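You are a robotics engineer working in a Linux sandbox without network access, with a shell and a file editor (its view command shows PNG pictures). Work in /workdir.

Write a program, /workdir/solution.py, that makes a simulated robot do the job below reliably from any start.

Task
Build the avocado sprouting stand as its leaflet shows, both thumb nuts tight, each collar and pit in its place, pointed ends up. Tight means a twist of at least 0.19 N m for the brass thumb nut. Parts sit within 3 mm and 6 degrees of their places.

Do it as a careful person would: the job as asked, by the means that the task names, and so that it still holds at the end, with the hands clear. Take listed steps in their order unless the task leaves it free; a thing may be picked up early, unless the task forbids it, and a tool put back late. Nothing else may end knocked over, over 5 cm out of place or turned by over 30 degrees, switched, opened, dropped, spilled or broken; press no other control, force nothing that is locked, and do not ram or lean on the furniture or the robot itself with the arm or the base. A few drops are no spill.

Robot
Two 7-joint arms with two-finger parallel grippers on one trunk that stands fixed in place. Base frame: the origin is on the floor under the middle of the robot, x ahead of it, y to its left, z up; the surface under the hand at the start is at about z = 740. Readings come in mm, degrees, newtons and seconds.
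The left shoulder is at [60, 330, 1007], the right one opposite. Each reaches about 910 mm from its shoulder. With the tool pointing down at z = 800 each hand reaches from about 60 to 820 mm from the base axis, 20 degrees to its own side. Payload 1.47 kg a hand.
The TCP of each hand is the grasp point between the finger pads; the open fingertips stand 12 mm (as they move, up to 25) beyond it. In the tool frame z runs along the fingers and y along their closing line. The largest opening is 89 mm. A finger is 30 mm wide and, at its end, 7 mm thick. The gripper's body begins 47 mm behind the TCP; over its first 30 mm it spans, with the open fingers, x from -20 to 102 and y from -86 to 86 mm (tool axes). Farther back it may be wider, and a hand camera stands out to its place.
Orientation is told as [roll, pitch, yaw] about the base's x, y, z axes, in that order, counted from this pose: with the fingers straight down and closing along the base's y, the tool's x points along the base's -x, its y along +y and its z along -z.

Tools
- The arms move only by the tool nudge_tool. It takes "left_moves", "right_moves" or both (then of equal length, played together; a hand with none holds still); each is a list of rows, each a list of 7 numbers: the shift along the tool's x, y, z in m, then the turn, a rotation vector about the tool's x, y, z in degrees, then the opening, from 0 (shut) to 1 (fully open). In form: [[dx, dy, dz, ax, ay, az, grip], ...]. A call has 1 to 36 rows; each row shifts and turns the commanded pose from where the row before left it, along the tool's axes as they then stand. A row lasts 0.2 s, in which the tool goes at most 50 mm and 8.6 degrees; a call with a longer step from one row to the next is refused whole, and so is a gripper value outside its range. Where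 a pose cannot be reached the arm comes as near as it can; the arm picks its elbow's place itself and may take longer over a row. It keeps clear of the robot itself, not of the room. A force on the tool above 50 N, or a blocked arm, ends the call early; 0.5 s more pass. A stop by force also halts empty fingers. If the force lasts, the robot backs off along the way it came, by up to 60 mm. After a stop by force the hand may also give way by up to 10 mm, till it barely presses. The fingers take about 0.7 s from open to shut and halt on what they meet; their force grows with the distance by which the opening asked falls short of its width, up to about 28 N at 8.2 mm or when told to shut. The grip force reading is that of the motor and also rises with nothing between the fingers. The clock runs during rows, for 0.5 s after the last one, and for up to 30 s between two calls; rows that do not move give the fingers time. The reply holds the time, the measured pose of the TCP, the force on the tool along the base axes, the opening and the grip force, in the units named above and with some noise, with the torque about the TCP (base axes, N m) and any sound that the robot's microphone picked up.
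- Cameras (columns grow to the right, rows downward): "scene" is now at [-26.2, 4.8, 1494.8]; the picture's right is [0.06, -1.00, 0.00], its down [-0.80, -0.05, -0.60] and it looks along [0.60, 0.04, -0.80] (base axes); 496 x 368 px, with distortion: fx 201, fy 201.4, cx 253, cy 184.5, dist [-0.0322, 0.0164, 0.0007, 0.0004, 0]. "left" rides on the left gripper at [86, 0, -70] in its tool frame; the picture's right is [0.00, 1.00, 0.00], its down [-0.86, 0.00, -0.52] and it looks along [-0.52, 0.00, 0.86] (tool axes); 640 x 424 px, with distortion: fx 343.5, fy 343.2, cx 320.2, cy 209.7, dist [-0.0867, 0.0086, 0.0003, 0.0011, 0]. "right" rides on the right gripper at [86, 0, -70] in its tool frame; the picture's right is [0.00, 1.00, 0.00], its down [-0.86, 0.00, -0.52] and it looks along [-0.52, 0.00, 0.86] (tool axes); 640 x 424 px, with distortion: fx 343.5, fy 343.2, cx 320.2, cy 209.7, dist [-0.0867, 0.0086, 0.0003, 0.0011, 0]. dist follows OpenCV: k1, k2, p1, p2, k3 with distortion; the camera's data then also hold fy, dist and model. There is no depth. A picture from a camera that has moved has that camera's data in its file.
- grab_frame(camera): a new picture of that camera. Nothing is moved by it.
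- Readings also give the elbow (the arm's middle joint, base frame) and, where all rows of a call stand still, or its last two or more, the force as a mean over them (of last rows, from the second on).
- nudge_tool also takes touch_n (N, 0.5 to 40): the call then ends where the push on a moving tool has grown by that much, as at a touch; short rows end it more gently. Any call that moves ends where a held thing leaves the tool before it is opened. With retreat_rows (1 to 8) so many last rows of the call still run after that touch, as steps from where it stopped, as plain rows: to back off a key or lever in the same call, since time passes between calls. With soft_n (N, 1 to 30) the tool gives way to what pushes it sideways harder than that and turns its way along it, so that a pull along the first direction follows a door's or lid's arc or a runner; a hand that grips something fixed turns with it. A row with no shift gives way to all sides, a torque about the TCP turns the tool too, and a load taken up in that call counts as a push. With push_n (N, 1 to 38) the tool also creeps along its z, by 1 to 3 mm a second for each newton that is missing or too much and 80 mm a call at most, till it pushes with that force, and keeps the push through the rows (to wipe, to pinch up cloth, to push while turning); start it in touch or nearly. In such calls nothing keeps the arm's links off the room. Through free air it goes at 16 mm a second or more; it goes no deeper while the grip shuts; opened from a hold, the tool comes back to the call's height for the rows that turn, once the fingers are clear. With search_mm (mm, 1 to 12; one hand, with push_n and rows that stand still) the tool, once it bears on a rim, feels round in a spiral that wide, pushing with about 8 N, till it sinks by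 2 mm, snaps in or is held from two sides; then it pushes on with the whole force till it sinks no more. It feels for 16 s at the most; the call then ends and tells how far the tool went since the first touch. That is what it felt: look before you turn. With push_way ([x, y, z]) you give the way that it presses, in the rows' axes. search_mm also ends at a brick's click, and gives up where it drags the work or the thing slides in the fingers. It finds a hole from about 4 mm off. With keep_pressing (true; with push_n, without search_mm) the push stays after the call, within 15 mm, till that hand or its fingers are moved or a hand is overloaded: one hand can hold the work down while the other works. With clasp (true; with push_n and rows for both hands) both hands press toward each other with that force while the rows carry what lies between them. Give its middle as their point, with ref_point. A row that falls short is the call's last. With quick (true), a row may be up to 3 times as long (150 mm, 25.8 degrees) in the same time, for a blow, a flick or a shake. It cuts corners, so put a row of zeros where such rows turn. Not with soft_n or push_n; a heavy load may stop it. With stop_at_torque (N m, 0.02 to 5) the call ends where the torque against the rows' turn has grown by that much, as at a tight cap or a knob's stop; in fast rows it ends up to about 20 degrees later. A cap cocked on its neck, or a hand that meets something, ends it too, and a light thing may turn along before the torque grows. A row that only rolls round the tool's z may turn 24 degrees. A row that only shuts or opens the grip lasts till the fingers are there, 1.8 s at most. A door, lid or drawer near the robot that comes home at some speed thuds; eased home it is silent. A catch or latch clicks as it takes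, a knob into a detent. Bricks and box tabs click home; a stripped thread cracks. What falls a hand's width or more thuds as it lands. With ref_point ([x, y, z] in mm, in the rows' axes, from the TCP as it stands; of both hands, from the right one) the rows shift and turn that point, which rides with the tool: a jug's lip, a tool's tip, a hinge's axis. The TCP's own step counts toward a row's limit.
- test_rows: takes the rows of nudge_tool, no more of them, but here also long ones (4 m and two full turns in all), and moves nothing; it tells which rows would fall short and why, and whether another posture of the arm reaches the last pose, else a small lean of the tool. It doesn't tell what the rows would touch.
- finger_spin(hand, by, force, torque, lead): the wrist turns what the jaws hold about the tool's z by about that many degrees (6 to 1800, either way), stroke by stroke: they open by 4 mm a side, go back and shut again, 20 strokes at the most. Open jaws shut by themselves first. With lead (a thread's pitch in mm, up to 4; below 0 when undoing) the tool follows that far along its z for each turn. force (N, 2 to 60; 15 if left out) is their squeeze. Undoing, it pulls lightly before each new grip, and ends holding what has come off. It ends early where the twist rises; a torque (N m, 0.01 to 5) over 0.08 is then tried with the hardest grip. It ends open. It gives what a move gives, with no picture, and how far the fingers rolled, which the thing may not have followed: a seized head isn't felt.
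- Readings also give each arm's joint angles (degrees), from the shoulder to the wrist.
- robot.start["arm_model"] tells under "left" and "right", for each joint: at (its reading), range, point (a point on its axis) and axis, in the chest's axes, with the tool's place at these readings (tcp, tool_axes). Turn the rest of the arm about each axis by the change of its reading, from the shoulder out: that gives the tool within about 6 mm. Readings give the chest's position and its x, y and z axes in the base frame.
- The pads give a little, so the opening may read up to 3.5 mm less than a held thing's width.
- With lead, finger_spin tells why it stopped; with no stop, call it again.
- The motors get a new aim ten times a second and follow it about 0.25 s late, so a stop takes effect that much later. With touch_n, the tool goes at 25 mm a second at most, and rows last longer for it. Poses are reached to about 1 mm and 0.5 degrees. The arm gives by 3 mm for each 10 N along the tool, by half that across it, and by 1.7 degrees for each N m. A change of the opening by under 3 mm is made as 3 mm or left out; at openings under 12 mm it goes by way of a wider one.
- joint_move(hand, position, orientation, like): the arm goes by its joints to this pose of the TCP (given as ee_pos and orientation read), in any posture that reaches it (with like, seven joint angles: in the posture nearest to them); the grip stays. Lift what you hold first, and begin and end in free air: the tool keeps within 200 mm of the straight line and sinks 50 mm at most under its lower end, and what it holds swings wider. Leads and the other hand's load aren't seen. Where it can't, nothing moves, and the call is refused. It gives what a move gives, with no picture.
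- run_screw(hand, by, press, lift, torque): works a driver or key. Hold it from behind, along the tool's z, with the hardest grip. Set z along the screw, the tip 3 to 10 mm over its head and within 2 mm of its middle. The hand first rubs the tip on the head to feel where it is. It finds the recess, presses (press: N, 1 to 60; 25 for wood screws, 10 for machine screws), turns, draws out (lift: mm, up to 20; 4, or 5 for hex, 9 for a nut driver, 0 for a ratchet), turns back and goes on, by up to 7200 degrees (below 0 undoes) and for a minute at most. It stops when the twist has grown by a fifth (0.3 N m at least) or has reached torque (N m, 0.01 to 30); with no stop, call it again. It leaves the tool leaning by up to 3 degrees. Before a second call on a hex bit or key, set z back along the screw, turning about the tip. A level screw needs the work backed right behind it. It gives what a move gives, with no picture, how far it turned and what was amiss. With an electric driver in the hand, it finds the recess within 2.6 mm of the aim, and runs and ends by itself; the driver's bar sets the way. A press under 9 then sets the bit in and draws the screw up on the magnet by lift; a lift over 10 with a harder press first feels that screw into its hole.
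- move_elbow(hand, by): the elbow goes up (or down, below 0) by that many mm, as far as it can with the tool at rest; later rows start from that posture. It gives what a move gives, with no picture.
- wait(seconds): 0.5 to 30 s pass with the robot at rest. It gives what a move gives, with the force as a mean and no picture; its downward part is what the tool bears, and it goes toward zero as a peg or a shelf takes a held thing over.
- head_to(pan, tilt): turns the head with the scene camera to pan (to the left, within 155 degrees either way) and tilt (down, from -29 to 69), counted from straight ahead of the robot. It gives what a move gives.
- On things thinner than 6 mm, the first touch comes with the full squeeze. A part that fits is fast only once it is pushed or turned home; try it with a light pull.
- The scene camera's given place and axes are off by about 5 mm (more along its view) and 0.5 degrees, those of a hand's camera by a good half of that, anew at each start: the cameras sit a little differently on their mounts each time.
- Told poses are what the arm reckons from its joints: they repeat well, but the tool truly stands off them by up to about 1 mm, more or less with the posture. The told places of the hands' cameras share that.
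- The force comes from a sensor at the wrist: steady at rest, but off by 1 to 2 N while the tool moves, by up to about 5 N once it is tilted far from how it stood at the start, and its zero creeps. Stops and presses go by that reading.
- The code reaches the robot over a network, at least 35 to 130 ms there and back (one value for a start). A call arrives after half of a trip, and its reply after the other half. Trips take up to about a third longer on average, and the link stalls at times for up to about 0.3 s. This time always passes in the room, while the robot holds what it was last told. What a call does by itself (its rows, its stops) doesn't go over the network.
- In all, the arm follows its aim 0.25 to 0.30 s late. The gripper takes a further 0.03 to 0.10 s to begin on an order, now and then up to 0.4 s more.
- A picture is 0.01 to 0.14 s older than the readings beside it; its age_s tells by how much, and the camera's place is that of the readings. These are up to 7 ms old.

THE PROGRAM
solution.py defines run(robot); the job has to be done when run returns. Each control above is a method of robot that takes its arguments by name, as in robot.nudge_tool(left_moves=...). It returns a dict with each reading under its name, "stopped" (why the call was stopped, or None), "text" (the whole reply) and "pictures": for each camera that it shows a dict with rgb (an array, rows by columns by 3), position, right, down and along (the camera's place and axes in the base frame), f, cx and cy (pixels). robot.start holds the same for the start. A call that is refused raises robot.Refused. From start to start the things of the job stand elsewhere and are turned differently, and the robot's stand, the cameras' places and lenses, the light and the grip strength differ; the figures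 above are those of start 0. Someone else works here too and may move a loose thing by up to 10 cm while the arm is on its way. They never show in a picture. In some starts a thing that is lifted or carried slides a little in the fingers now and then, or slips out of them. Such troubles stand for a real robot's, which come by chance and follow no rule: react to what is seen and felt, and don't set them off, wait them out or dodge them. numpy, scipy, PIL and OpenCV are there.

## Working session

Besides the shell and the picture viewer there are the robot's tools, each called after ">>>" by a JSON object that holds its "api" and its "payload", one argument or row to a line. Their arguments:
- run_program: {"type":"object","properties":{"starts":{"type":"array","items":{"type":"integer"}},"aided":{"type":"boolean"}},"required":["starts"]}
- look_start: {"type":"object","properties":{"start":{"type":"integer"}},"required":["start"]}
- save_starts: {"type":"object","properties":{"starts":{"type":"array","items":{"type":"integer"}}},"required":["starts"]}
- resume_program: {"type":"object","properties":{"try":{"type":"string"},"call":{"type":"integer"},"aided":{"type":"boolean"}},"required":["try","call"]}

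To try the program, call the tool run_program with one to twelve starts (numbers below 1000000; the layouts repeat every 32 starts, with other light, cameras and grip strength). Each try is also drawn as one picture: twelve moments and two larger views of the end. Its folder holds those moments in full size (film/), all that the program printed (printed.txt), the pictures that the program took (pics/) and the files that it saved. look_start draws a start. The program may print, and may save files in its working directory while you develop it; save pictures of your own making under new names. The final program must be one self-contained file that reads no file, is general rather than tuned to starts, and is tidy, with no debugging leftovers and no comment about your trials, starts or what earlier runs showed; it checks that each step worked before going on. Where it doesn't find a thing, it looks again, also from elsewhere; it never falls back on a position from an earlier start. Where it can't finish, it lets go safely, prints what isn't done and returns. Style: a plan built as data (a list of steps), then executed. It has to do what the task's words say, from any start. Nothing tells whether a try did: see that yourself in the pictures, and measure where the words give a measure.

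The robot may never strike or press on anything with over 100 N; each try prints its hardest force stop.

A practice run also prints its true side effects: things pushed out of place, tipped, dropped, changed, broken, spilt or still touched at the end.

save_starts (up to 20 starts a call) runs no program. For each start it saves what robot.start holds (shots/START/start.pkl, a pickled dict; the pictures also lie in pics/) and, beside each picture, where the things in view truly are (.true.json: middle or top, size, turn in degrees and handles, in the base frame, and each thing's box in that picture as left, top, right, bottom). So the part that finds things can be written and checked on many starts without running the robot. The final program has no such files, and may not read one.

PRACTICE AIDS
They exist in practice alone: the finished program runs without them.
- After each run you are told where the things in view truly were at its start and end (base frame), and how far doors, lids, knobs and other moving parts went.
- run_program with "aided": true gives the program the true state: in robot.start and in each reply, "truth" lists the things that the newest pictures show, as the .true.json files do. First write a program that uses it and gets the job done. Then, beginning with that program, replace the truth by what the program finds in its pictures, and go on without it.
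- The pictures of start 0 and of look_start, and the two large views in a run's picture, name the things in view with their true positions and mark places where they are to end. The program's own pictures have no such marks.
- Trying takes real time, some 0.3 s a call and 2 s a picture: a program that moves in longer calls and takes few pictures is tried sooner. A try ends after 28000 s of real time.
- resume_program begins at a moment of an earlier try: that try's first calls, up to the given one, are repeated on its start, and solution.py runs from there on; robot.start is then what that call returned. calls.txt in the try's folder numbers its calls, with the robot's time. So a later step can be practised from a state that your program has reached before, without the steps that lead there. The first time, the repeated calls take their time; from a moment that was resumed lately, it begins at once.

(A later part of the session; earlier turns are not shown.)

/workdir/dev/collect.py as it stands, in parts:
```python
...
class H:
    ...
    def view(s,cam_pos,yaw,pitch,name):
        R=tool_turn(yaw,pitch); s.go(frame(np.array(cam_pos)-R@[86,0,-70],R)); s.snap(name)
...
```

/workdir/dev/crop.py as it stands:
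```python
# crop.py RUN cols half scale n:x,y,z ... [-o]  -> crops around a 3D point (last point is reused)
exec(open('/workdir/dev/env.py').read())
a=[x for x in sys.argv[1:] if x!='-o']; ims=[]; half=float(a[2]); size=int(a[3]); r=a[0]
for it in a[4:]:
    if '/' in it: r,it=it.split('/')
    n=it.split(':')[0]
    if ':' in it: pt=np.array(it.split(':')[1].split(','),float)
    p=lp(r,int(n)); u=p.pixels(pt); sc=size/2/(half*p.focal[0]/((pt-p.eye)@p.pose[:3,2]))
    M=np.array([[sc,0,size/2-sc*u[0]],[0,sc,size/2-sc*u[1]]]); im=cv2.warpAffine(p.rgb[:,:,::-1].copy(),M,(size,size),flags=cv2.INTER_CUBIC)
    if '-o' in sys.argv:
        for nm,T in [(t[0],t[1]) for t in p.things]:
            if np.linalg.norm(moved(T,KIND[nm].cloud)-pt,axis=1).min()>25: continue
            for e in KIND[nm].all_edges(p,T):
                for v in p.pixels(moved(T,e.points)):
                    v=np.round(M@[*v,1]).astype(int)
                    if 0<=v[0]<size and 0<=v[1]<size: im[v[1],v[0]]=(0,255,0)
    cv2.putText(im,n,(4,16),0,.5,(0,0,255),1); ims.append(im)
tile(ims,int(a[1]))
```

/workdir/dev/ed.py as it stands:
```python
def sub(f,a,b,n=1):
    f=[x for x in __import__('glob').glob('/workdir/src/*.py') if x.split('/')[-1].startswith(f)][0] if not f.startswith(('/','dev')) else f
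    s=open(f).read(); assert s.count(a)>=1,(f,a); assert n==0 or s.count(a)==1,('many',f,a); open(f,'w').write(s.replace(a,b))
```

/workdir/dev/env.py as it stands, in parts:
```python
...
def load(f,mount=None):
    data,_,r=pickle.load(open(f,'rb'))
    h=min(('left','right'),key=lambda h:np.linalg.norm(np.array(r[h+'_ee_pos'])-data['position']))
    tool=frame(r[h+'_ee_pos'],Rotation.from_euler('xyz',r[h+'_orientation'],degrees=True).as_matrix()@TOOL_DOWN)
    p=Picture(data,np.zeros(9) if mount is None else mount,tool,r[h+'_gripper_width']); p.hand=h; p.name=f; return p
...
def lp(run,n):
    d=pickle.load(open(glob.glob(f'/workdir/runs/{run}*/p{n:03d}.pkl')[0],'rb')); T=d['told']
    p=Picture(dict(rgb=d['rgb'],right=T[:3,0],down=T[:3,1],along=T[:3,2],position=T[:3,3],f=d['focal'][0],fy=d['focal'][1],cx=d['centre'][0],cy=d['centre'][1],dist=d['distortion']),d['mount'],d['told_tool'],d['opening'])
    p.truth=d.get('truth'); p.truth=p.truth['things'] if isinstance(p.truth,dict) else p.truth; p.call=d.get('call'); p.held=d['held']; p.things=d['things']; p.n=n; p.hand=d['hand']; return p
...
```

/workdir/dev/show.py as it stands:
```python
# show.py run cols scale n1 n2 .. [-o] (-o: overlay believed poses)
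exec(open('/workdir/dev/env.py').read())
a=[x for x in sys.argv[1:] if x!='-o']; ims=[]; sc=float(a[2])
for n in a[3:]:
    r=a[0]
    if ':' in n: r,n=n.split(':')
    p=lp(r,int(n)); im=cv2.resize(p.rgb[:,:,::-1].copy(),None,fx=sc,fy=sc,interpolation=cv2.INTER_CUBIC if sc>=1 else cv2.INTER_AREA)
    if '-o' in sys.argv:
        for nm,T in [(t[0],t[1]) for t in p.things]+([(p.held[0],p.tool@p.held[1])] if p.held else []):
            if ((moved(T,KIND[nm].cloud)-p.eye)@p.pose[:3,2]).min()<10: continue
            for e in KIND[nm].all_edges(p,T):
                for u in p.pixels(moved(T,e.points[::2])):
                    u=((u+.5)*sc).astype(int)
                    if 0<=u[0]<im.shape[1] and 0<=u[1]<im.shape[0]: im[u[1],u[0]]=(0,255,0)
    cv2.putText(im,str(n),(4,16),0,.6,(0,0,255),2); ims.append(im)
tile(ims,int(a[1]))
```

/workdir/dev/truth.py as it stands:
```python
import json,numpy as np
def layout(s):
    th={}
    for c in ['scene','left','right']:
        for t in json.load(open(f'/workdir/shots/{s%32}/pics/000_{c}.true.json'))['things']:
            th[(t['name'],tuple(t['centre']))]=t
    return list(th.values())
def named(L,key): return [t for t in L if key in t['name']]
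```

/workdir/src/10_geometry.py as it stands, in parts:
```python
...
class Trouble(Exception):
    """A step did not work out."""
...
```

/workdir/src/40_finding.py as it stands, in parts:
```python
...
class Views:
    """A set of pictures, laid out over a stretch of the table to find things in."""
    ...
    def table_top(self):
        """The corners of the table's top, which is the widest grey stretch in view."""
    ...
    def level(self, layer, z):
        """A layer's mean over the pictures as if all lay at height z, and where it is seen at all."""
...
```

```bash
cd /workdir && python dev/crop.py 027_start243 3 60 400 120:826,-387,765 121 122 ; grep -n "" src/40_finding.py | sed -n 95,273p
```

```text
95:        return (seen * values).sum(0) / (seen.sum(0) + 0.2)
96:
97:    def unscreened(self, edge_sets, picture, pose):
98:        """A thing's edges, but for those that other things screen from the camera."""
99:        points = moved(pose, np.vstack([edges.points for edges in edge_sets]))
100:        sight = (points + np.arange(8, 260, 5.0)[:, None, None] * unit(picture.eye - points)).reshape(-1, 3)
101:        x, y, z = np.ascontiguousarray(sight.T)
102:        free = np.ones(len(sight), bool)
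103:        for thing in self.screens:
104:            for solid, (low, high) in zip(thing.kind.solids, thing.bounds()):
105:                near = (x > low[0] - 2) & (x < high[0] + 2) & (y > low[1] - 2) & (y < high[1] + 2) & (z < high[2] + 2)
106:                if near.any():
107:                    free[near] &= solid.distances(sight[near], thing.pose) > 2
108:        free = free.reshape(-1, max(len(points), 1)).all(0)[:len(points)]
109:        ends = np.cumsum([len(edges.points) for edges in edge_sets])
110:        return [edges.where(keep) for edges, keep in zip(edge_sets, np.split(free, ends))]
111:
112:    def fitting(self, kind, edges_of, pose, spread):
113:        """A fit of a thing near a pose, in the nearest pictures that show it; spread is in the robot's axes."""
114:        middle = moved(pose, (0, 0, kind.middle))
115:
116:        def place(x):
117:            trial = frame(middle) @ offset(x) @ frame(-middle) @ pose
118:            return trial if kind.sides else frame(trial[:3, 3], swing(pose[:3, 2], trial[:3, 2]) @ pose[:3, :3])
119:
120:        showing = [i for i, p in enumerate(self.pictures) if p.sample(p.clear, p.pixels(moved(pose, kind.cloud))).mean() > 0.1]
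121:        showing = sorted(showing or [0], key=lambda i: np.linalg.norm(self.pictures[i].eye - middle))[:5]
122:        return Fit([self.pictures[i] for i in showing], lambda picture, at: self.unscreened(edges_of(picture, at), picture, at),
123:                   place, spread, [self.masks[i] for i in showing])
124:
125:    def fit(self, kind, pose, spread=(10, 10, 0.3, 0.01, 0.01, 10), reaches=(8, 4, 2)):
126:        """Fit a thing's outline near a pose. Gives the pose and the share of edges that agree."""
127:        fit = self.fitting(kind, kind.outline, pose, spread).follow(reaches)
128:        return fit.pose, fit.agreement
129:
130:    def measure(self, kind, pose, spread):
131:        """Like fit, but finely, by all of the thing's edges."""
132:        fit = self.fitting(kind, kind.all_edges, pose, spread).pin_down()
133:        return fit.pose, fit.agreement
134:
135:    def study(self, kind, pose, spread):
136:        """First fit, then measure. Gives the pose and its merit, which is high if the thing is there."""
137:        rough, by_colour = self.fit(kind, pose, spread, (12, 6, 3, 2))
138:        pose, by_edges = self.measure(kind, rough if by_colour > 0.3 else pose, np.minimum(spread, 1.5))
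139:        return pose, by_edges + (by_colour if by_colour > 0.12 else 0.0)
140:
141:    def as_supposed(self, kind, pose):
142:        """Study a thing with its height and lean as supposed, unless it clearly looks otherwise."""
143:        tight, free = (self.study(kind, kind.settled(pose), spread) for spread in ((3, 3, 0.02, 0.02, 0.02, 4), (5, 5, 6, 8, 8, 8)))
144:        return free if free[1] > tight[1] + 0.1 and np.vstack(kind.shape(free[0]))[:, 2].min() > TABLE - 3 else tight
145:
146:    def find(self, kind, foot=TABLE, count=1, yaws=(0,), least=0.24, **fitting):
147:        """The poses of up to so many upright things of a kind, as far as their outlines bear them out."""
148:        fits = []
149:        for score, guess in self.guesses(kind.layer, kind.slices, foot, count + 3, yaws):
150:            turns = (0, 30, 60) if kind.sides == 4 else (0,)
151:            pose, agreement = max((self.fit(kind, guess @ flat(0, 0, 0, yaw), **fitting) for yaw in turns), key=second)
152:            fits.append((pose, score * math.sqrt(agreement)))
153:        found = []
154:        for pose, merit in sorted(fits, key=second, reverse=True):
155:            if merit > least and all(gap(pose, other) > kind.width - 4 for other in found):
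156:                found.append(pose)
157:        return found[:count]
158:
159:    def facing(self, kind, pose):
160:        """A board's pose, turned end for end if its stake hole lies on the other side."""
161:
162:        def contrast(trial):
163:            hole, around = (self.mean("dark", moved(trial, ring(radius, kind.height, STAKE_SPOT, 12))) for radius in (2, 6.5))
164:            return np.abs(hole - np.median(around)).mean()
165:
166:        return max((pose, pose @ flat(0, 0, 0, 180)), key=contrast)
167:
168:    def find_leaflet(self):
169:        return self.find(LEAFLET, yaws=np.arange(-110, -69, 2), spread=(30, 30, 0.3, 0.01, 0.01, 10), reaches=(24, 12, 6, 3), least=0.1)
170:
171:    def leaflets_beside(self, pose):
172:        """The leaflets of other kits that stand in a row with this one, as far as their near edges show."""
173:        found, along = [], np.arange(260.0, 800.0, 5)
174:        for side in (-1, 1):
175:            points = np.stack(np.meshgrid(side * along, [0.0], np.arange(20.0, 100.0, 10), indexing="ij"), -1)[:, 0]
176:            paper = ndimage.minimum_filter1d(self.mean("paper", moved(pose @ LEAFLET_FACE, points)).mean(1), 9)
177:            if paper.max() > 0.4:
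178:                found.append(pose @ frame((side * (along[np.argmax(paper > 0.4)] - 30 + 210), 0, 0)))
179:        return found
180:
181:    def find_base(self):
182:        return [self.facing(BASE, pose) for pose in self.find(BASE, yaws=BOARD_YAWS, spread=(10, 10, 1, 0.01, 0.01, 10))]
183:
184:    def find_rail(self):
185:        """The rail may lie aslant on other things."""
186:        fits = [self.fit(RAIL, guess @ frame(turn=rotation((roll, 0, 0))), (10, 10, 10, 10, 10, 10), (12, 6, 3, 2))
187:                for _, guess in self.guesses(RAIL.layer, RAIL.slices, TABLE + 10, 2, BOARD_YAWS) for roll in (0, -20, 20)]
188:        return [self.facing(RAIL, pose) for pose in best_of(fits, 0.4)]
189:
190:    def find_rack(self):
191:        """The rack is told by the pits and the stake that stand in it."""
192:        pits = self.find(PITS["bare"], TABLE + RACK_SEATS["bare"][2], 3)
193:        guesses = [flat(*pit[:2, 3], TABLE, heading(other[:3, 3] - pit[:3, 3])) @ frame((-RACK_SEATS["bare"][0], 0, 0))
194:                   for pit in pits for other in pits if 50 < gap(pit, other) < 70]
195:        fits = [self.fit(RACK, guess) for guess in guesses]
196:        for _, guess in () if best_of(fits, 0.3) else self.guesses(RACK.layer, RACK.slices, TABLE, 3, BOARD_YAWS):
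197:            pose, agreement = self.fit(RACK, guess, reaches=(16, 8, 4, 2))
198:            ways = pose, pose @ flat(0, 0, 0, 180)
199:            fits.append((max(ways, key=lambda way: self.fit(STAKE, way @ frame(RACK_SEATS["stake"]))[1]), agreement))
200:        return best_of(fits, 0.3)
201:
202:    def lying_poses(self, kind, foot=TABLE):
203:        """Where a part may be lying on its side, each as (pose, merit); a pit's shoot and root tell which way it points."""
204:        pit = kind.layer == "pit"
205:        halves = 16 if pit else (np.ptp(kind.pieces[0][0][:, 2]) / 2, max(kind.width / 2, 4.5))
206:        fits = []
207:        for score, guess in self.guesses(kind.layer, [(kind.width / 2, halves)], foot, 3, (0,) if pit else BOARD_YAWS):
208:            yaws = range(0, 360, 45) if pit else (0, 180)
209:            if len(kind.solids) > 3:
210:                belly = moved(guess, (0, 0, PIT_BELLY))
211:                root, stem = (np.linspace(*np.sort(solid.corners[[0, -1], 2]), 12)[2:, None] - PIT_BELLY for solid in kind.solids[3:5])
212:                yaws = [max(range(0, 360, 3), key=lambda yaw: 2 * self.mean("stem", belly + stem * compass(yaw)).sum()
213:                            + self.mean("root", belly + root * compass(yaw)).sum())]
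214:            pose, agreement = max((self.fit(kind, guess @ flat(0, 0, 0, yaw) @ kind.rest(1), (10, 10, 3, 8, 8, 8)) for yaw in yaws), key=second)
215:            fits.append((pose, score * agreement))
216:        return fits
217:
218:    def which_way(self, kind, pose):
219:        """How much better a part's ends look at this pose than they would if it were reversed."""
220:        ends = moved(pose, [ring(2, z, count=6) for z in (0, kind.height)])
221:        if kind is NUT:
222:            up = [(picture.eye - ends[0, 0]) @ pose[:3, 2] > 0 for picture in self.pictures]
223:            holes = [np.mean(p.sample(p.layer("black"), p.pixels(ends[int(top)]))) for p, top in zip(self.pictures, up)]
224:            return float(np.mean([(0.3 - hole) * (1 if top else -1) for hole, top in zip(holes, up)]))
225:        return self.open_end(pose) if kind is VASE else 0.0
226:
227:    def open_end(self, pose):
228:        """How much a vase's mouth looks paler and its foot as dark as its middle, where one sees through one wall and two."""
229:        votes, disc = [], np.vstack([ring(radius, 0, count=12) for radius in (4, 9, 14)])
230:        for picture, mask in zip(self.pictures, self.masks):
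231:            for z, sign in ((0, 1), (VASE_HEIGHT, -1)):
232:                pixels = picture.pixels(moved(pose, [disc + z * UP, disc + VASE_HEIGHT / 2 * UP]))
233:                end, middle = np.median(picture.sample(picture.layer("tint"), pixels), axis=1)
234:                slant = abs(unit(picture.eye - moved(pose, z * UP)) @ pose[:3, 2])
235:                if 0.38 < slant < 0.88 and picture.sample(mask, pixels).min() > 0.5 and min(end, middle) > 0.055:
236:                    votes.append(sign * np.clip(end / middle - 0.85, -0.15, 0.15))
237:        return float(sum(votes))
238:
239:    def resting_poses(self, kind, foot):
240:        """How a part may have come to rest on a level."""
241:        if kind is RAIL:
242:            return self.find_rail() if foot == TABLE else []
243:        return best_of(self.lying_poses(kind, foot), 0.1) + (self.find(kind, foot, least=0.15) if kind.stands or kind is POST else [])
244:
245:    def leaning_stake(self, base):
246:        """The stake as it may lean in the rail's hole with its tip on the base, as (pose, merit)."""
247:        depth = RAIL_TOP - RAIL_THICKNESS / 2 - BASE_HEIGHT
248:        hole = base @ frame((*STAKE_SPOT, BASE_HEIGHT + depth))
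249:        poses = [hole @ flat(0, 0, 0, yaw) @ frame(turn=rotation((0, 10, 0))) @ frame((0, 0, -depth - 1)) for yaw in range(0, 360, 30)]
250:        return max((self.study(STAKE, pose, (1, 1, 0.3, 8, 8, 8)) for pose in poses), key=second)
251:
252:    def tumbled(self, kind, pose):
253:        """The pose that fits a pit best if it is turned every way about its belly."""
254:        belly = frame(moved(pose, (0, 0, PIT_BELLY)))
255:        ways = [flat(0, 0, 0, yaw) @ frame(turn=rotation((0, lean, 0))) for lean in (30, 70, 110, 150) for yaw in range(0, 360, 60)]
256:        return max((self.fit(kind, belly @ way @ frame((0, 0, -PIT_BELLY)), (3, 3, 3, 12, 12, 12)) for way in ways), key=second)[0]
257:
258:    def likeliest(self, kind, poses):
259:        """The pose near one of these, or near its reverse, that the pictures bear out best, with its merit."""
260:        fits = [(np.eye(4), 0.0)]
261:        for pose in poses:
262:            ways = [pose] if kind is RAIL or tilt(pose) < 45 < kind.height else [pose, kind.reversed(pose)]
263:            if len(ways) == 2 and tilt(pose) < 45:
264:                ways[1] = shifted(ways[1], (kind.height - 2 * kind.middle) * UP)
265:            ways = [self.study(kind, way, (3, 3, 0.3, 0.3, 0.3, 4)) for way in ways]
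266:            fits.append(self.as_supposed(kind, max(ways, key=lambda way: way[1] + self.which_way(kind, way[0]))[0]))
267:        pose, merit = max(fits, key=second)
268:        if kind.layer == "pit" and 0.6 < merit < CLEARLY:
269:            fits.append(self.as_supposed(kind, self.tumbled(kind, pose)))
270:        if kind.height < 30 and merit > 0.6 and kind is not RAIL and abs(wrap(tilt(pose), 90)) > 2:
271:            ways = [self.study(kind, way, (2, 2, 2, 3, 3, 3)) for way in (pose, kind.reversed(pose))]
272:            return max(ways, key=lambda way: way[1] + self.which_way(kind, way[0]))
273:        return max(fits, key=second)
```

View /workdir/pics/m.png

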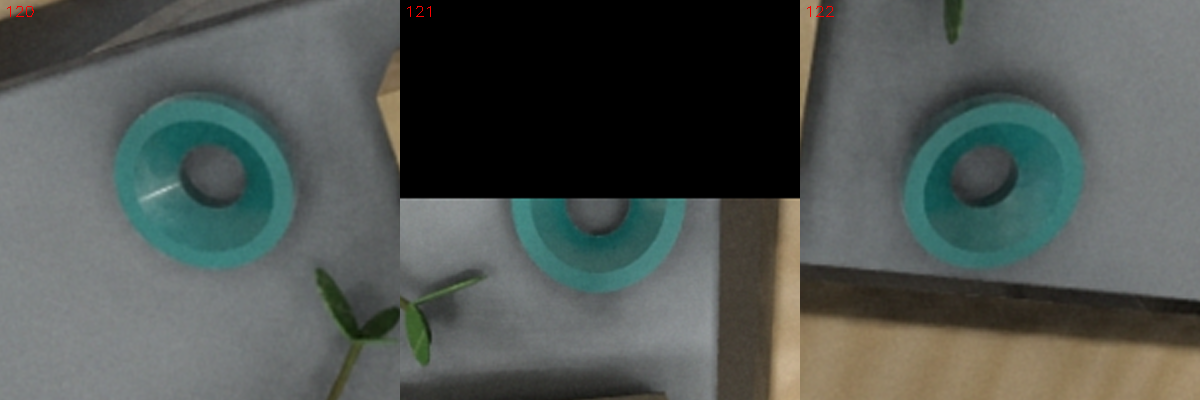

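```bash
cd /workdir && python dev/show.py 027_start243 3 1 120 121 122 -o; sed -n 215,228p runs/027_start243/log.txt | cut -c1-900; sed -n 432,436p runs/027_start243/log.txt | cut -c1-200
```

```text
STEP 4 the thumb nut at the IN LEAF end t550.5 cpu 46
  #214 t556 l nudge_ n16  p[ 321.8  289.4 1045.8] a[-179.9   31.1   -0.2] F[ 0.3 -1.   0.3] w88.7  q[ 36 -75 -12 162 -29  67  35]
  #216 t560 l nudge_ n9  p[ 612.4  289.6 1045.9] a[-179.8   31.     0.1] F[ 0.1 -0.2  0.6] w88.7  q[ 55  -9 -48 122 -16  34  16]
  #218 t563 l nudge_ n9  p[ 562.2    9.8 1045.7] a[-179.8   31.     0.1] F[-0.1 -0.6  0.6] w88.7  q[ 62   6 -25 108 -23  44  50]
  #220 t566 l nudge_ n7  p[ 323.     9.6 1046.3] a[-179.7   30.9    0.1] F[-0.2 -0.4  0.3] w88.7  
  #222 t569 l nudge_ n13  p[ 340.7  470.  1069.7] a[-160.1   15.     0.4] F[ 0.  -0.5  0.5] w88.7  q[ 49 -73 -38 137 -48  96  41]
  #223 t571 r nudge_ n7  p[ 322.5 -289.7 1045.1] a[-179.9   31.1    0.1] F[0.4 2.1 1.1] w88.7  
  #225 t574 r nudge_ n9  p[ 611.8 -290.9 1046.9] a[-179.9   31.1    0.1] F[0.3 1.7 1.2] w88.7  q[ 34  -7 -29 124 -11  32  12]
  #227 t577 r nudge_ n9  p[ 562.   -10.2 1045.5] a[-179.9   31.1    0.3] F[0.  1.6 1.2] w88.7  q[ 44   5  -6 108 -26  44  53]
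  #229 t580 r nudge_ n7  p[ 323.   -10.5 1046. ] a[-180.    30.8    0.3] F[0.2 1.8 1.1] w88.7  
STOCK [('LEAFLET', 806, -11, 740), ('LEAFLET', 812, 849, 740), ('BASE', 636, -4, 740), ('HOLDER', 571, 257, 740), ('RACK', 732, -310, 740), ('bare', 731, -300, 788), ('sprouted', 732, -360, 788), ('STAKE', 734, -395, 752), ('leafy', 861, -240, 759), ('white', 740, -71, 740), ('yellow', 636, -259, 740), ('NUT', 642, 396, 740), ('REST', 525, -3, 741), ('VASE', 380, 17, 740), ('VASE', 437, 227, 740), ('VASE', 655, 196, 740), ('teal', 809, -379, 771)] [array([ 1.1,  2.5,  3.1, -0.4, -0.2, -0.2, -1.5, -0.5, -0.9]), array([-3.2,  1.9, -1. , -0.3,  0.4,  0. ,  1.6,  0.5,  3.2])]
  #231 t591 r nudge_ n18  p[ 741.2 -378.5  923.6] a[75.9 -0.1  0.2] F[ 0.4  0.9 -0.2] w88.7  q[  7  51 -23  52  18  80  93]
  #233 t595 r nudge_ n15  p[ 740.9 -378.   924.9] a[176.    0.2  -0. ] F[0.3 1.  0.2] w88.7  q[  1  48 -10  54   8  78  -3]
  #235 t598 r nudge_ n15  p[ 741.2 -378.2  924.6] a[-84.1   0.1  -0.3] F[ 0.5  1.2 -0.2] w88.7  q[ -7  49   7  52  -5  79 -98]
  NO MOVE
TROUBLE no hand can get at the part
  #365 t1011 r nudge_ n19  p[ 737.6 -377.8  933.3] a[75.7  0.   0.2] F[ 0.3  0.8 -0.3] w88.7  q[  6  49 -20  53  16  80  94]
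  #367 t1015 r nudge_ n15  p[ 737.6 -378.6  933.4] a[175.9   0.2  -0.2] F[0.2 0.6 0.3] w88.7  q[-2 47 -4 54  3 78 -1]
  #369 t1019 r nudge_ n15  p[ 740.4 -378.2  923.5] a[-84.1  -0.1  -0.1] F[0.1 0.4 0.2] w88.7  q[-10  49  12  54 -10  78 -96]
```

View /workdir/pics/m.png

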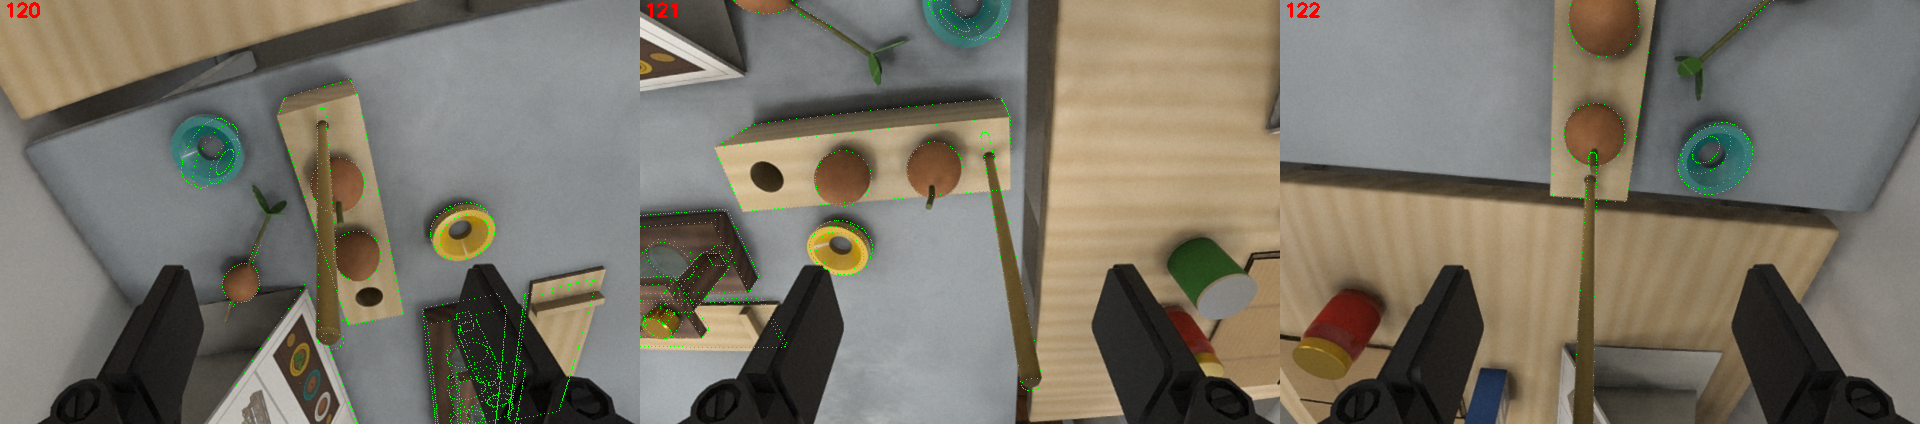

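```bash
cd /workdir && grep -n -E "STOCK|TROUBLE|STEP|MOVE" runs/027_start243/log.txt | cut -c1-520 | head -14; cat src/60_scene.py | sed -n 100,240p; sed -n 1,94p src/40_finding.py
```

```text
26:STOCK [('LEAFLET', 806, -11, 740), ('LEAFLET', 812, 849, 740), ('BASE', 636, -5, 740), ('RAIL', 451, -182, 741), ('POST', 568, 284, 745), ('POST', 574, 229, 744), ('HOLDER', 571, 257, 740), ('RACK', 732, -310, 740), ('bare', 731, -300, 788), ('sprouted', 732, -360, 788), ('STAKE', 734, -395, 752), ('leafy', 861, -240, 759), ('white', 740, -71, 740), ('yellow', 636, -259, 740), ('NUT', 548, 437, 740), ('NUT', 642, 396, 740), ('REST', 525, -3, 741), ('VASE', 380, 17, 740), ('VASE', 437, 227, 740), ('VASE', 655, 19
27:STEP 0 the post at the NEW end t79.3 cpu 18
41:STOCK [('LEAFLET', 806, -11, 740), ('LEAFLET', 812, 849, 740), ('BASE', 636, -5, 740), ('RAIL', 451, -182, 741), ('POST', 568, 284, 745), ('POST', 574, 229, 744), ('HOLDER', 571, 257, 740), ('RACK', 732, -310, 740), ('bare', 731, -300, 788), ('sprouted', 732, -360, 788), ('STAKE', 734, -395, 752), ('leafy', 861, -240, 759), ('white', 740, -71, 740), ('yellow', 636, -259, 740), ('NUT', 548, 437, 740), ('NUT', 642, 396, 740), ('REST', 525, -3, 741), ('VASE', 380, 17, 740), ('VASE', 437, 227, 740), ('VASE', 655, 19
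42:  NO MOVE
43:STEP 0 the post at the NEW end t130.5 cpu 22
54:STOCK [('LEAFLET', 806, -11, 740), ('LEAFLET', 812, 849, 740), ('BASE', 636, -5, 740), ('RAIL', 451, -182, 741), ('POST', 568, 284, 745), ('POST', 574, 229, 744), ('HOLDER', 571, 257, 740), ('RACK', 732, -310, 740), ('bare', 731, -300, 788), ('sprouted', 732, -360, 788), ('STAKE', 734, -395, 752), ('leafy', 861, -240, 759), ('white', 740, -71, 740), ('yellow', 636, -259, 740), ('NUT', 548, 437, 740), ('NUT', 642, 396, 740), ('REST', 525, -3, 741), ('VASE', 380, 17, 740), ('VASE', 437, 227, 740), ('VASE', 655, 19
55:  MOVE POST [574.4 228.9 744.5] left final=True to [634.7 125.  747. ] cost 4 [99. -0.  0.] c2 [91.  0.  0.] c2
81:STEP 1 the post at the IN LEAF end t192.2 cpu 27
95:STOCK [('LEAFLET', 806, -11, 740), ('LEAFLET', 812, 849, 740), ('BASE', 636, -5, 740), ('RAIL', 451, -182, 741), ('POST', 568, 284, 745), ('HOLDER', 571, 257, 740), ('RACK', 732, -310, 740), ('bare', 731, -300, 788), ('sprouted', 732, -360, 788), ('STAKE', 734, -395, 752), ('leafy', 861, -240, 759), ('white', 740, -71, 740), ('yellow', 636, -259, 740), ('NUT', 548, 437, 740), ('NUT', 642, 396, 740), ('REST', 525, -3, 741), ('VASE', 380, 17, 740), ('VASE', 437, 227, 740), ('VASE', 655, 196, 740)] [array([ 1.1,  2
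96:  MOVE POST [567.5 284.3 744.5] left final=True to [ 638.  -134.6  747. ] cost 7 [-172.   10.    0.] c1 [-179.   10.    0.] c6
122:STEP 2 the rail t259.4 cpu 31
132:STOCK [('LEAFLET', 806, -11, 740), ('LEAFLET', 812, 849, 740), ('BASE', 637, -5, 740), ('RAIL', 451, -182, 741), ('HOLDER', 571, 257, 740), ('RACK', 732, -310, 740), ('bare', 731, -300, 788), ('sprouted', 732, -360, 788), ('STAKE', 734, -395, 752), ('leafy', 861, -240, 759), ('white', 740, -71, 740), ('yellow', 636, -259, 740), ('NUT', 548, 437, 740), ('NUT', 642, 396, 740), ('REST', 525, -3, 741), ('VASE', 380, 17, 740), ('VASE', 437, 227, 740), ('VASE', 655, 196, 740)] [array([ 1.1,  2.5,  3.1, -0.4, -0.2, -0
133:  MOVE RAIL [ 451.1 -181.8  741.3] left final=True to [636.6  -4.6 820. ] cost 4 [104.   1.  -0.] c2 [91.  0.  0.] c2
161:STEP 3 the thumb nut at the NEW end t324.7 cpu 38
        result = {}
        for thing in self.things + self.shadows:
            for solid, (low, high) in zip(thing.kind.solids, thing.bounds()) if thing is not without else ():
                if (high > least).all() and (low < most).all():
                    near = ((z < high[2] + within) & (x > low[0] - within) & (x < high[0] + within)
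                            & (y > low[1] - within) & (y < high[1] + within))
                    if near.any():
                        result[thing] = min(result.get(thing, within), solid.distance(points[near], thing.pose))
        return result

    def clearance(self, points, without=None):
        return min([points[:, 2].min() - TABLE, 25.0, *self.distances(points, without).values()])

    def headroom(self, forearm, without=None):
        """How far a forearm at this pose keeps from all things."""
        corners = moved(forearm, FOREARM.corners)
        least, most = corners.min(0) - 25, corners.max(0) + 25
        return min([25.0] + [FOREARM.distance(moved(thing.pose, thing.kind.cloud), forearm) for thing in self.things + self.shadows
                             if thing is not without and any((high > least).all() and (low < most).all() for low, high in thing.bounds())])

    def inland(self, points):
        """How far the points keep from the table's edge."""
        return min(cv2.pointPolygonTest(self.table, tuple(map(float, point[:2])), True) for point in points)

    def neighbours(self, poses, without):
        """The loose parts near any of these poses, the nearest first."""
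        near = self.distances(np.array([pose[:3, 3] + 30 * UP for pose in poses]), without, 130.0)
        return sorted((thing for thing, distance in near.items() if thing.movable and distance < 130), key=near.get)

    def views(self, pictures, subject, reach=150):
        """The pictures, for finding a thing near where it is known to be."""
        own = (BASE, RAIL) if subject is self.base else ()
        screens = [thing for thing in self.things if thing is not subject and gap(thing.pose, subject.pose) < 400
                   and not (thing.kind in own and thing.goal is not None)]
        return Views(pictures, *[(middle - reach, middle + reach) for middle in subject.pose[:2, 3]], screens)

    def built(self, kind):
        return [thing for thing in self.things if thing.kind is kind and thing.goal is not None]

    def kind_of(self, thing):
        """A thing's kind; the base with its rail on is seen and gripped as the stand."""
        return STAND if thing is self.base and self.built(RAIL) else thing.kind

    def occupant(self, place):
        return next((thing for thing in self.things if thing.goal is place.goal), None)

    def search(self, views, kind, *supposed):
        """The likeliest pose of a part that may have fallen anywhere, also onto the stand or into it, as (pose, merit)."""
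        if kind is STAKE and self.built(RAIL):
            pose, merit = views.leaning_stake(self.base.pose)
            if merit > kind.seen + 0.2:
                return pose, merit
        seats = [self.base.pose @ place.goal for place in self.places if place.kind.layer == kind.layer and not self.occupant(place)]
        for thing in self.things:
            misleading = thing.movable or thing.kind.layer == kind.layer or kind is STAKE
            if misleading and not any(thing.pose is pose for pose in supposed):
                views.hide(thing.kind.shape(thing.pose))
        self.keep_on_table(views)
        poses = [*supposed, *seats, *views.resting_poses(kind, TABLE)]
        views.keep_within(moved(self.base.pose, BASE.solids[0].corners[:4])[:, :2], -5)
        for level in (BASE_HEIGHT, RAIL_TOP)[:1 + len(self.built(RAIL))]:
            poses += views.resting_poses(kind, TABLE + level)
        near = [pose for pose in poses if any(gap(pose, other) < 40 for other in supposed)]
        pose, merit = views.likeliest(kind, near)
        if merit > kind.seen + 0.4:
            return pose, merit
        return max((pose, merit), views.likeliest(kind, [far for far in poses if not any(far is other for other in near)]), key=second)

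    def missing(self, kind):
        return STOCK.get(kind, 1) - sum(thing.kind is kind for thing in self.things)

    def incomplete(self):
        return any(self.missing(kind) > 0 for kind in STOCK)

    def chart(self, pictures):
        """The pictures, for finding things on the table's top in front of the leaflet."""
        views = Views(pictures)
        if self.base is None:
            self.table = views.table_top()
        self.keep_on_table(views)
        for pose in () if self.loose(LEAFLET) else views.find_leaflet():
            for leaflet in (pose, *views.leaflets_beside(pose)):
                self.add(LEAFLET, leaflet)
            self.keep_on_table(views)
        return views

    def keep_on_table(self, views):
        views.keep_within(self.table, -15)
        for leaflet in self.loose(LEAFLET):
            views.hide(LEAFLET.shape(leaflet.pose))
            views.keep_off(leaflet.pose, (-215, 215), (15, 400))

    def take_stock(self, pictures, mirages=None):
        """Find all that is not known yet. Gives the new parts.

        A later search is told what has proved false. It also looks for parts that have fallen over,
        and supposes the rack to hold what it does not show clearly.
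        """
        views, known = self.chart(pictures), len(self.things)
        for thing in self.things:
            if thing.kind is not REST:
                views.hide(thing.kind.shape(thing.pose))

        def note(kind, search):
            for pose in search(self.missing(kind)) if self.missing(kind) > 0 else ():
                if not any(other.kind is kind and gap(pose, other.pose) < 15 for other in mirages or ()):
                    self.add(kind, pose)
                    if kind is not RACK:
                        views.hide(kind.shape(pose))

        def in_rack(kind, seat):
            seats = [frame((*moved(rack.pose, RACK_SEATS[seat])[:2], TABLE + RACK_SEATS[seat][2])) for rack in self.loose(RACK)]
            fits = [Views(pictures).fit(kind, pose, (10, 10, 0.01, 0.01, 0.01, 10)) for pose in seats]
            return best_of(fits, 0.3) or (seats if mirages is not None else [])

        note(RAIL, lambda count: views.find_rail())
        note(POST, lambda count: views.find(POST, TABLE + HOLDER_FLOOR, count))
        posts = [post.pose for post in self.loose(POST)]
        if len(posts) == 2 and gap(*posts) < 65:
            note(HOLDER, lambda count: [flat(*(posts[0] + posts[1])[:2, 3] / 2, TABLE, heading(posts[1][:3, 3] - posts[0][:3, 3]))])
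        note(RACK, lambda count: views.find_rack())
        for name in ("bare", "sprouted"):
            note(PITS[name], lambda count: in_rack(PITS[name], name))
        note(STAKE, lambda count: in_rack(STAKE, "stake"))
        for rack in self.loose(RACK):
            views.hide(RACK.shape(rack.pose))
        note(PITS["leafy"], lambda count: best_of(views.lying_poses(PITS["leafy"]), 0.2))
        for kind in COLLARS.values():
            note(kind, lambda count: views.find(kind))
        note(NUT, lambda count: views.find(NUT, count=count))
        note(REST, lambda count: views.find(REST, yaws=BOARD_YAWS))
        note(VASE, lambda count: views.find(VASE, count=count))
        for kind in () if mirages is None else STOCK:
            note(kind, lambda count: best_of([self.search(self.chart(pictures), kind)], 0.6))
        for rest in self.loose(REST):
            views.hide(REST.shape(rest.pose))
        self.clutter = views.clutter()
        found = [thing for thing in self.things[known:] if thing.movable]
        for part in found:
            part.doubtful = mirages is not None
        return found
# ---------------------------------------------------------------- finding things

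BOARD_YAWS = np.arange(0, 180, 4)
CLEARLY = 1.65


def second(pair):
    return pair[1]


def best_of(fits, least):
    """A list with the best pose, if its merit is enough."""
    return [pose for pose, merit in sorted(fits, key=second)[-1:] if merit > least]


class Views:
    """A set of pictures, laid out over a stretch of the table to find things in."""

    CELL = 3.0

    def __init__(self, pictures, xs=(250, 1010), ys=(-600, 660), screens=()):
        self.pictures, self.screens = pictures, screens
        self.masks = [picture.clear.copy() for picture in pictures]
        self.spots = np.stack(np.meshgrid(np.arange(*xs, self.CELL), np.arange(*ys, self.CELL), indexing="ij"), -1)
        self.allowed = np.ones(self.spots.shape[:2], bool)

    def table_top(self):
        """The corners of the table's top, which is the widest grey stretch in view."""
        total, weight = self.level("table", TABLE)
        labels, _ = ndimage.label(ndimage.binary_opening(total > 0.6 * weight + 0.1, iterations=4))
        widest = labels == np.bincount(labels[labels > 0], minlength=2).argmax()
        if widest.sum() < 1000:
            raise Trouble("the table's top is not in view")
        return cv2.convexHull(self.spots[widest].astype(np.float32))[:, 0]

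    def clutter(self):
        """The spots on the table where something stands that has not been hidden as known."""
        total, weight = self.level("table", TABLE)
        return self.spots[ndimage.binary_opening(self.allowed & (weight > 0.9) & (total < 0.3 * weight), iterations=5)]

    def keep_within(self, corners, margin):
        along = unit(np.roll(corners, -1, 0) - corners)
        apart = self.spots[:, :, None] - corners
        self.allowed &= (along[:, 0] * apart[..., 1] - along[:, 1] * apart[..., 0]).min(2) > margin

    def keep_off(self, pose, xs, ys):
        x, y, _ = moved(inverse(pose), np.dstack([self.spots, np.full(self.spots.shape[:2], TABLE)])).transpose(2, 0, 1)
        self.allowed &= (x < xs[0]) | (x > xs[1]) | (y < ys[0]) | (y > ys[1])

    def hide(self, pieces):
        """Leave out what these pieces cover."""
        for picture, mask in zip(self.pictures, self.masks):
            mask[picture.cover(pieces, 2)] = 0

    def level(self, layer, z):
        """A layer's mean over the pictures as if all lay at height z, and where it is seen at all."""
        points = np.dstack([self.spots, np.full(self.spots.shape[:2], z)])
        total, count = np.zeros((2,) + points.shape[:2], np.float32)
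        for picture, mask in zip(self.pictures, self.masks):
            pixels = picture.pixels(points)
            seen = picture.sample(mask, pixels)
            total += seen * picture.sample(picture.layer(layer), pixels)
            count += seen
        weight = np.minimum(count, 2)
        return total / np.maximum(count, 1e-3) * weight, weight

    def fill(self, level, halves, yaw, band):
        """At each spot the layer's mean within a disc or rectangle there, or else in a band around it."""
        halves = np.atleast_1d(halves)
        steps = np.arange(-int(np.linalg.norm(halves + 10) / self.CELL), int(np.linalg.norm(halves + 10) / self.CELL) + 1)
        q = np.abs(np.dstack(np.meshgrid(steps, steps, indexing="ij")) * self.CELL @ rotation((0, 0, yaw))[:2, :2])
        beyond = np.linalg.norm(q, axis=2) - halves[0] if len(halves) == 1 else (q - halves).max(2)
        kernel = ((beyond > 3) & (beyond < 10) if band else beyond < -2).astype(np.float32)
        total, weight = (cv2.filter2D(part, -1, kernel / kernel.sum(), borderType=cv2.BORDER_CONSTANT) for part in level)
        return (total + 0.1 * band) / (weight + 0.2)

    def guesses(self, layer, slices, foot, count, yaws=(0,)):
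        """The likeliest places of a thing with these level cuts that rests at this height, each as (score, pose)."""
        levels = [self.level(layer, foot + z) for z, _ in slices]
        scores = np.array([np.min([self.fill(level, halves, yaw, False) for level, (_, halves) in zip(levels, slices)], 0)
                           - self.fill(levels[-1], slices[-1][1], yaw, True) for yaw in yaws])
        best, turn = scores.max(0) * self.allowed, scores.argmax(0)
        found = []
        while len(found) < count and best.max() > 0.15:
            at = np.unravel_index(best.argmax(), best.shape)
            found.append((float(best[at]), flat(*self.spots[at], foot, yaws[turn[at]])))
            best[np.linalg.norm(self.spots - self.spots[at], axis=2) < max(1.6 * np.min(slices[0][1]), 0.5 * np.max(slices[0][1]))] = 0
        return found

    def mean(self, layer, points):
        """A layer's mean at each point over the pictures that show it."""
        pixels = [picture.pixels(points) for picture in self.pictures]
        seen = np.array([p.sample(mask, at) for p, mask, at in zip(self.pictures, self.masks, pixels)])
        values = np.array([p.sample(p.layer(layer), at) for p, at in zip(self.pictures, pixels)])
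```

```bash
cd /workdir && cat > /tmp/t.py <<'E'
exec(open('/workdir/dev/env.py').read())
for f in sorted(glob.glob('runs/02[567]*/s00.pkl')):
    t=pickle.load(open(f,'rb'))['table']; print(f[5:17],t.min(0),t.max(0),cv2.approxPolyDP(t,12,True)[:,0].astype(int).tolist())
E
python /tmp/t.py; python - <<'E'
import json,glob
for s in range(32):
    for f in sorted(glob.glob(f'/workdir/shots/{s}/**/*scene*.true.json',recursive=True))[:1]:
        th=json.load(open(f)); th=th['things'] if isinstance(th,dict) else th
        print(s,[(t['name'].split()[0],*[int(v) for v in (t.get('centre') or t.get('middle'))[:2]]) for t in th if (t.get('centre') or t.get('middle'))[0]>800 and 'leaflet' not in t['name']])
E
```

```text
025_start193 [ 250. -375.] [1009.  657.] [[997, 657], [259, 645], [262, -375], [994, -360], [1009, -60]]
025_start195 [ 250. -330.] [1009.  657.] [[982, -327], [1009, 39], [1006, 645], [271, 657], [250, 471], [250, -318]]
025_start196 [ 250. -429.] [1009.  657.] [[982, -429], [997, -414], [1009, -48], [1003, 609], [952, 657], [274, 657], [259, 642], [250, -414]]
025_start199 [ 250. -531.] [1000.  657.] [[985, -531], [997, 519], [922, 645], [271, 657], [250, 468], [250, -474], [391, -528]]
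025_start201 [ 250. -384.] [1009.  657.] [[997, 657], [259, 645], [262, -381], [994, -372], [1009, -45]]
025_start205 [ 250. -432.] [1009.  657.] [[985, -432], [1009, -24], [1006, 621], [955, 657], [271, 657], [250, 468], [250, -417], [265, -432]]
025_start215 [ 250. -336.] [1009.  657.] [[997, 657], [262, 645], [262, -324], [997, -324]]
025_start223 [ 250. -234.] [1009.  657.] [[997, 657], [262, 645], [262, -234], [961, -228], [994, -213], [1009, -87]]
026_start226 [ 250. -435.] [1009.  657.] [[982, -429], [1009, -87], [985, 624], [940, 657], [271, 657], [250, 468], [250, -420], [274, -435]]
026_start229 [ 250. -429.] [1009.  657.] [[985, -426], [1009, -66], [1000, 624], [973, 657], [268, 657], [250, 471], [250, -414]]
026_start230 [ 250. -435.] [1009.  657.] [[982, -432], [1009, -57], [991, 624], [937, 651], [277, 657], [250, 471], [250, -423]]
026_start232 [ 250. -489.] [1009.  657.] [[982, -483], [997, -468], [1009, -54], [988, 645], [268, 657], [250, 468], [250, -471]]
026_start235 [ 250. -429.] [1009.  657.] [[979, -429], [1009, -66], [1003, 576], [982, 645], [271, 657], [256, 636], [250, -417]]
026_start236 [ 250. -438.] [1000.  657.] [[979, 639], [892, 657], [277, 657], [262, 642], [262, -438], [985, -414], [1000, 606]]
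026_start238 [ 250. -483.] [1009.  657.] [[985, -477], [1009, -81], [988, 645], [271, 657], [256, 633], [250, -468]]
026_start239 [ 250. -429.] [1009.  657.] [[979, -429], [1009, -45], [1003, 618], [946, 657], [268, 657], [250, 471], [250, -414], [274, -429]]
027_start224 [ 250. -381.] [1009.  657.] [[982, -381], [1009, -42], [1006, 645], [271, 657], [250, 471], [250, -369]]
027_start240 [ 250. -528.] [1009.  657.] [[985, -528], [1009, -93], [1000, 525], [937, 645], [277, 657], [250, 471], [250, -474], [391, -525]]
027_start241 [ 250. -489.] [1009.  657.] [[985, -483], [1009, -75], [1003, 570], [988, 645], [274, 657], [250, 471], [250, -471]]
027_start242 [ 250. -483.] [1009.  657.] [[982, -477], [1009, -81], [988, 576], [841, 657], [271, 657], [250, 468], [250, -471]]
027_start243 [ 250. -429.] [1009.  657.] [[694, -423], [988, -201], [1009, -36], [1003, 621], [961, 657], [271, 657], [250, 468], [250, -417]]
027_start244 [ 250. -483.] [1009.  657.] [[982, -480], [1009, -84], [988, 645], [277, 657], [250, 471], [250, -468]]
027_start245 [ 250. -432.] [1009.  657.] [[985, -432], [1009, 6], [991, 624], [958, 657], [274, 657], [250, 474], [250, -414]]
027_start246 [ 250. -327.] [1009.  657.] [[997, 657], [259, 645], [262, -327], [943, -327], [994, -312], [1009, 27]]
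0 []
1 []
2 []
3 []
4 []
5 [('white', 825, -295)]
6 []
7 []
8 []
9 []
10 [('teal', 867, -312), ('leafy', 938, -174)]
11 []
12 []
13 [('teal', 813, -309)]
14 []
15 []
16 [('leafy', 817, -417)]
17 []
18 [('yellow', 814, -396)]
19 [('teal', 827, -387), ('leafy', 838, -272)]
20 []
21 []
22 [('leafy', 835, -231)]
23 []
24 [('glass', 807, 319)]
25 []
26 [('white', 841, -334)]
27 []
28 []
29 [('leafy', 824, -327)]
30 [('white', 848, -221)]
31 [('leafy', 829, -214)]
```

```bash
cd /workdir && cat > /tmp/e.py <<'E'
exec(open('dev/ed.py').read())
sub('40','''        """The corners of the table's top, which is the widest grey stretch in view."""
        total, weight = self.level("table", TABLE)
        labels, _ = ndimage.label(ndimage.binary_opening(total > 0.6 * weight + 0.1, iterations=4))
        widest = labels == np.bincount(labels[labels > 0], minlength=2).argmax()
        if widest.sum() < 1000:
            raise Trouble("the table's top is not in view")
        return cv2.convexHull(self.spots[widest].astype(np.float32))[:, 0]
''','''        """The corners of the table's top: the widest grey stretch in view, with the corners that things cut off from it."""
        total, weight = self.level("table", TABLE)
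        labels, _ = ndimage.label(ndimage.binary_opening(total > 0.6 * weight + 0.1, iterations=4))
        sizes = np.bincount(labels[labels > 0], minlength=2)
        if sizes.max() < 1000:
            raise Trouble("the table's top is not in view")
        span = ndimage.find_objects(labels)[sizes.argmax() - 1]
        return cv2.convexHull(self.spots[span][labels[span] > 0].astype(np.float32))[:, 0]
''')
E
python /tmp/e.py; cat > /tmp/t.py <<'E'
exec(open('/workdir/dev/env.py').read())
for f in sorted(glob.glob('runs/02[567]*/s00.pkl')):
    t0=pickle.load(open(f,'rb'))['table']; r=f[5:17]
    t=Views([lp(r,n) for n in range(1,9)]).table_top(); print(r,int(cv2.contourArea(t)-cv2.contourArea(t0)),cv2.approxPolyDP(t,12,True)[:,0].astype(int).tolist())
E
python /tmp/t.py
```

```text
025_start193 0 [[997, 657], [259, 645], [262, -375], [994, -360], [1009, -60]]
025_start195 0 [[982, -327], [1009, 39], [1006, 645], [271, 657], [250, 471], [250, -318]]
025_start196 0 [[982, -429], [997, -414], [1009, -48], [1003, 609], [952, 657], [274, 657], [259, 642], [250, -414]]
025_start199 2344 [[985, -531], [997, 519], [979, 606], [910, 657], [271, 657], [250, 468], [250, -474], [391, -528]]
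025_start201 0 [[997, 657], [259, 645], [262, -381], [994, -372], [1009, -45]]
025_start205 0 [[985, -432], [1009, -24], [1006, 621], [955, 657], [271, 657], [250, 468], [250, -417], [265, -432]]
025_start215 864 [[997, 657], [262, 645], [262, -324], [997, -324]]
025_start223 0 [[997, 657], [262, 645], [262, -234], [961, -228], [994, -213], [1009, -87]]
026_start226 0 [[982, -429], [1009, -87], [985, 624], [940, 657], [271, 657], [250, 468], [250, -420], [274, -435]]
026_start229 0 [[985, -426], [1009, -66], [1000, 624], [973, 657], [268, 657], [250, 471], [250, -414]]
026_start230 0 [[982, -432], [1009, -57], [991, 624], [937, 651], [277, 657], [250, 471], [250, -423]]
026_start232 0 [[982, -483], [997, -468], [1009, -54], [988, 645], [268, 657], [250, 468], [250, -471]]
026_start235 0 [[979, -429], [1009, -66], [1003, 576], [982, 645], [271, 657], [256, 636], [250, -417]]
026_start236 5850 [[979, 639], [892, 657], [277, 657], [262, 642], [262, -438], [994, -438], [1000, 606]]
026_start238 0 [[985, -477], [1009, -81], [988, 645], [271, 657], [256, 633], [250, -468]]
026_start239 0 [[979, -429], [1009, -45], [1003, 618], [946, 657], [268, 657], [250, 471], [250, -414], [274, -429]]
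027_start224 0 [[982, -381], [1009, -42], [1006, 645], [271, 657], [250, 471], [250, -369]]
027_start240 0 [[985, -528], [1009, -93], [1000, 525], [937, 645], [277, 657], [250, 471], [250, -474], [391, -525]]
027_start241 0 [[985, -483], [1009, -75], [1003, 570], [988, 645], [274, 657], [250, 471], [250, -471]]
027_start242 0 [[982, -477], [1009, -81], [988, 576], [841, 657], [271, 657], [250, 468], [250, -471]]
027_start243 37930 [[982, -429], [1009, -36], [1003, 621], [961, 657], [271, 657], [250, 468], [250, -417]]
027_start244 0 [[982, -480], [1009, -84], [988, 645], [277, 657], [250, 471], [250, -468]]
027_start245 0 [[985, -432], [1009, 6], [991, 624], [958, 657], [274, 657], [250, 474], [250, -414]]
027_start246 0 [[997, 657], [259, 645], [262, -327], [943, -327], [994, -312], [1009, 27]]
```

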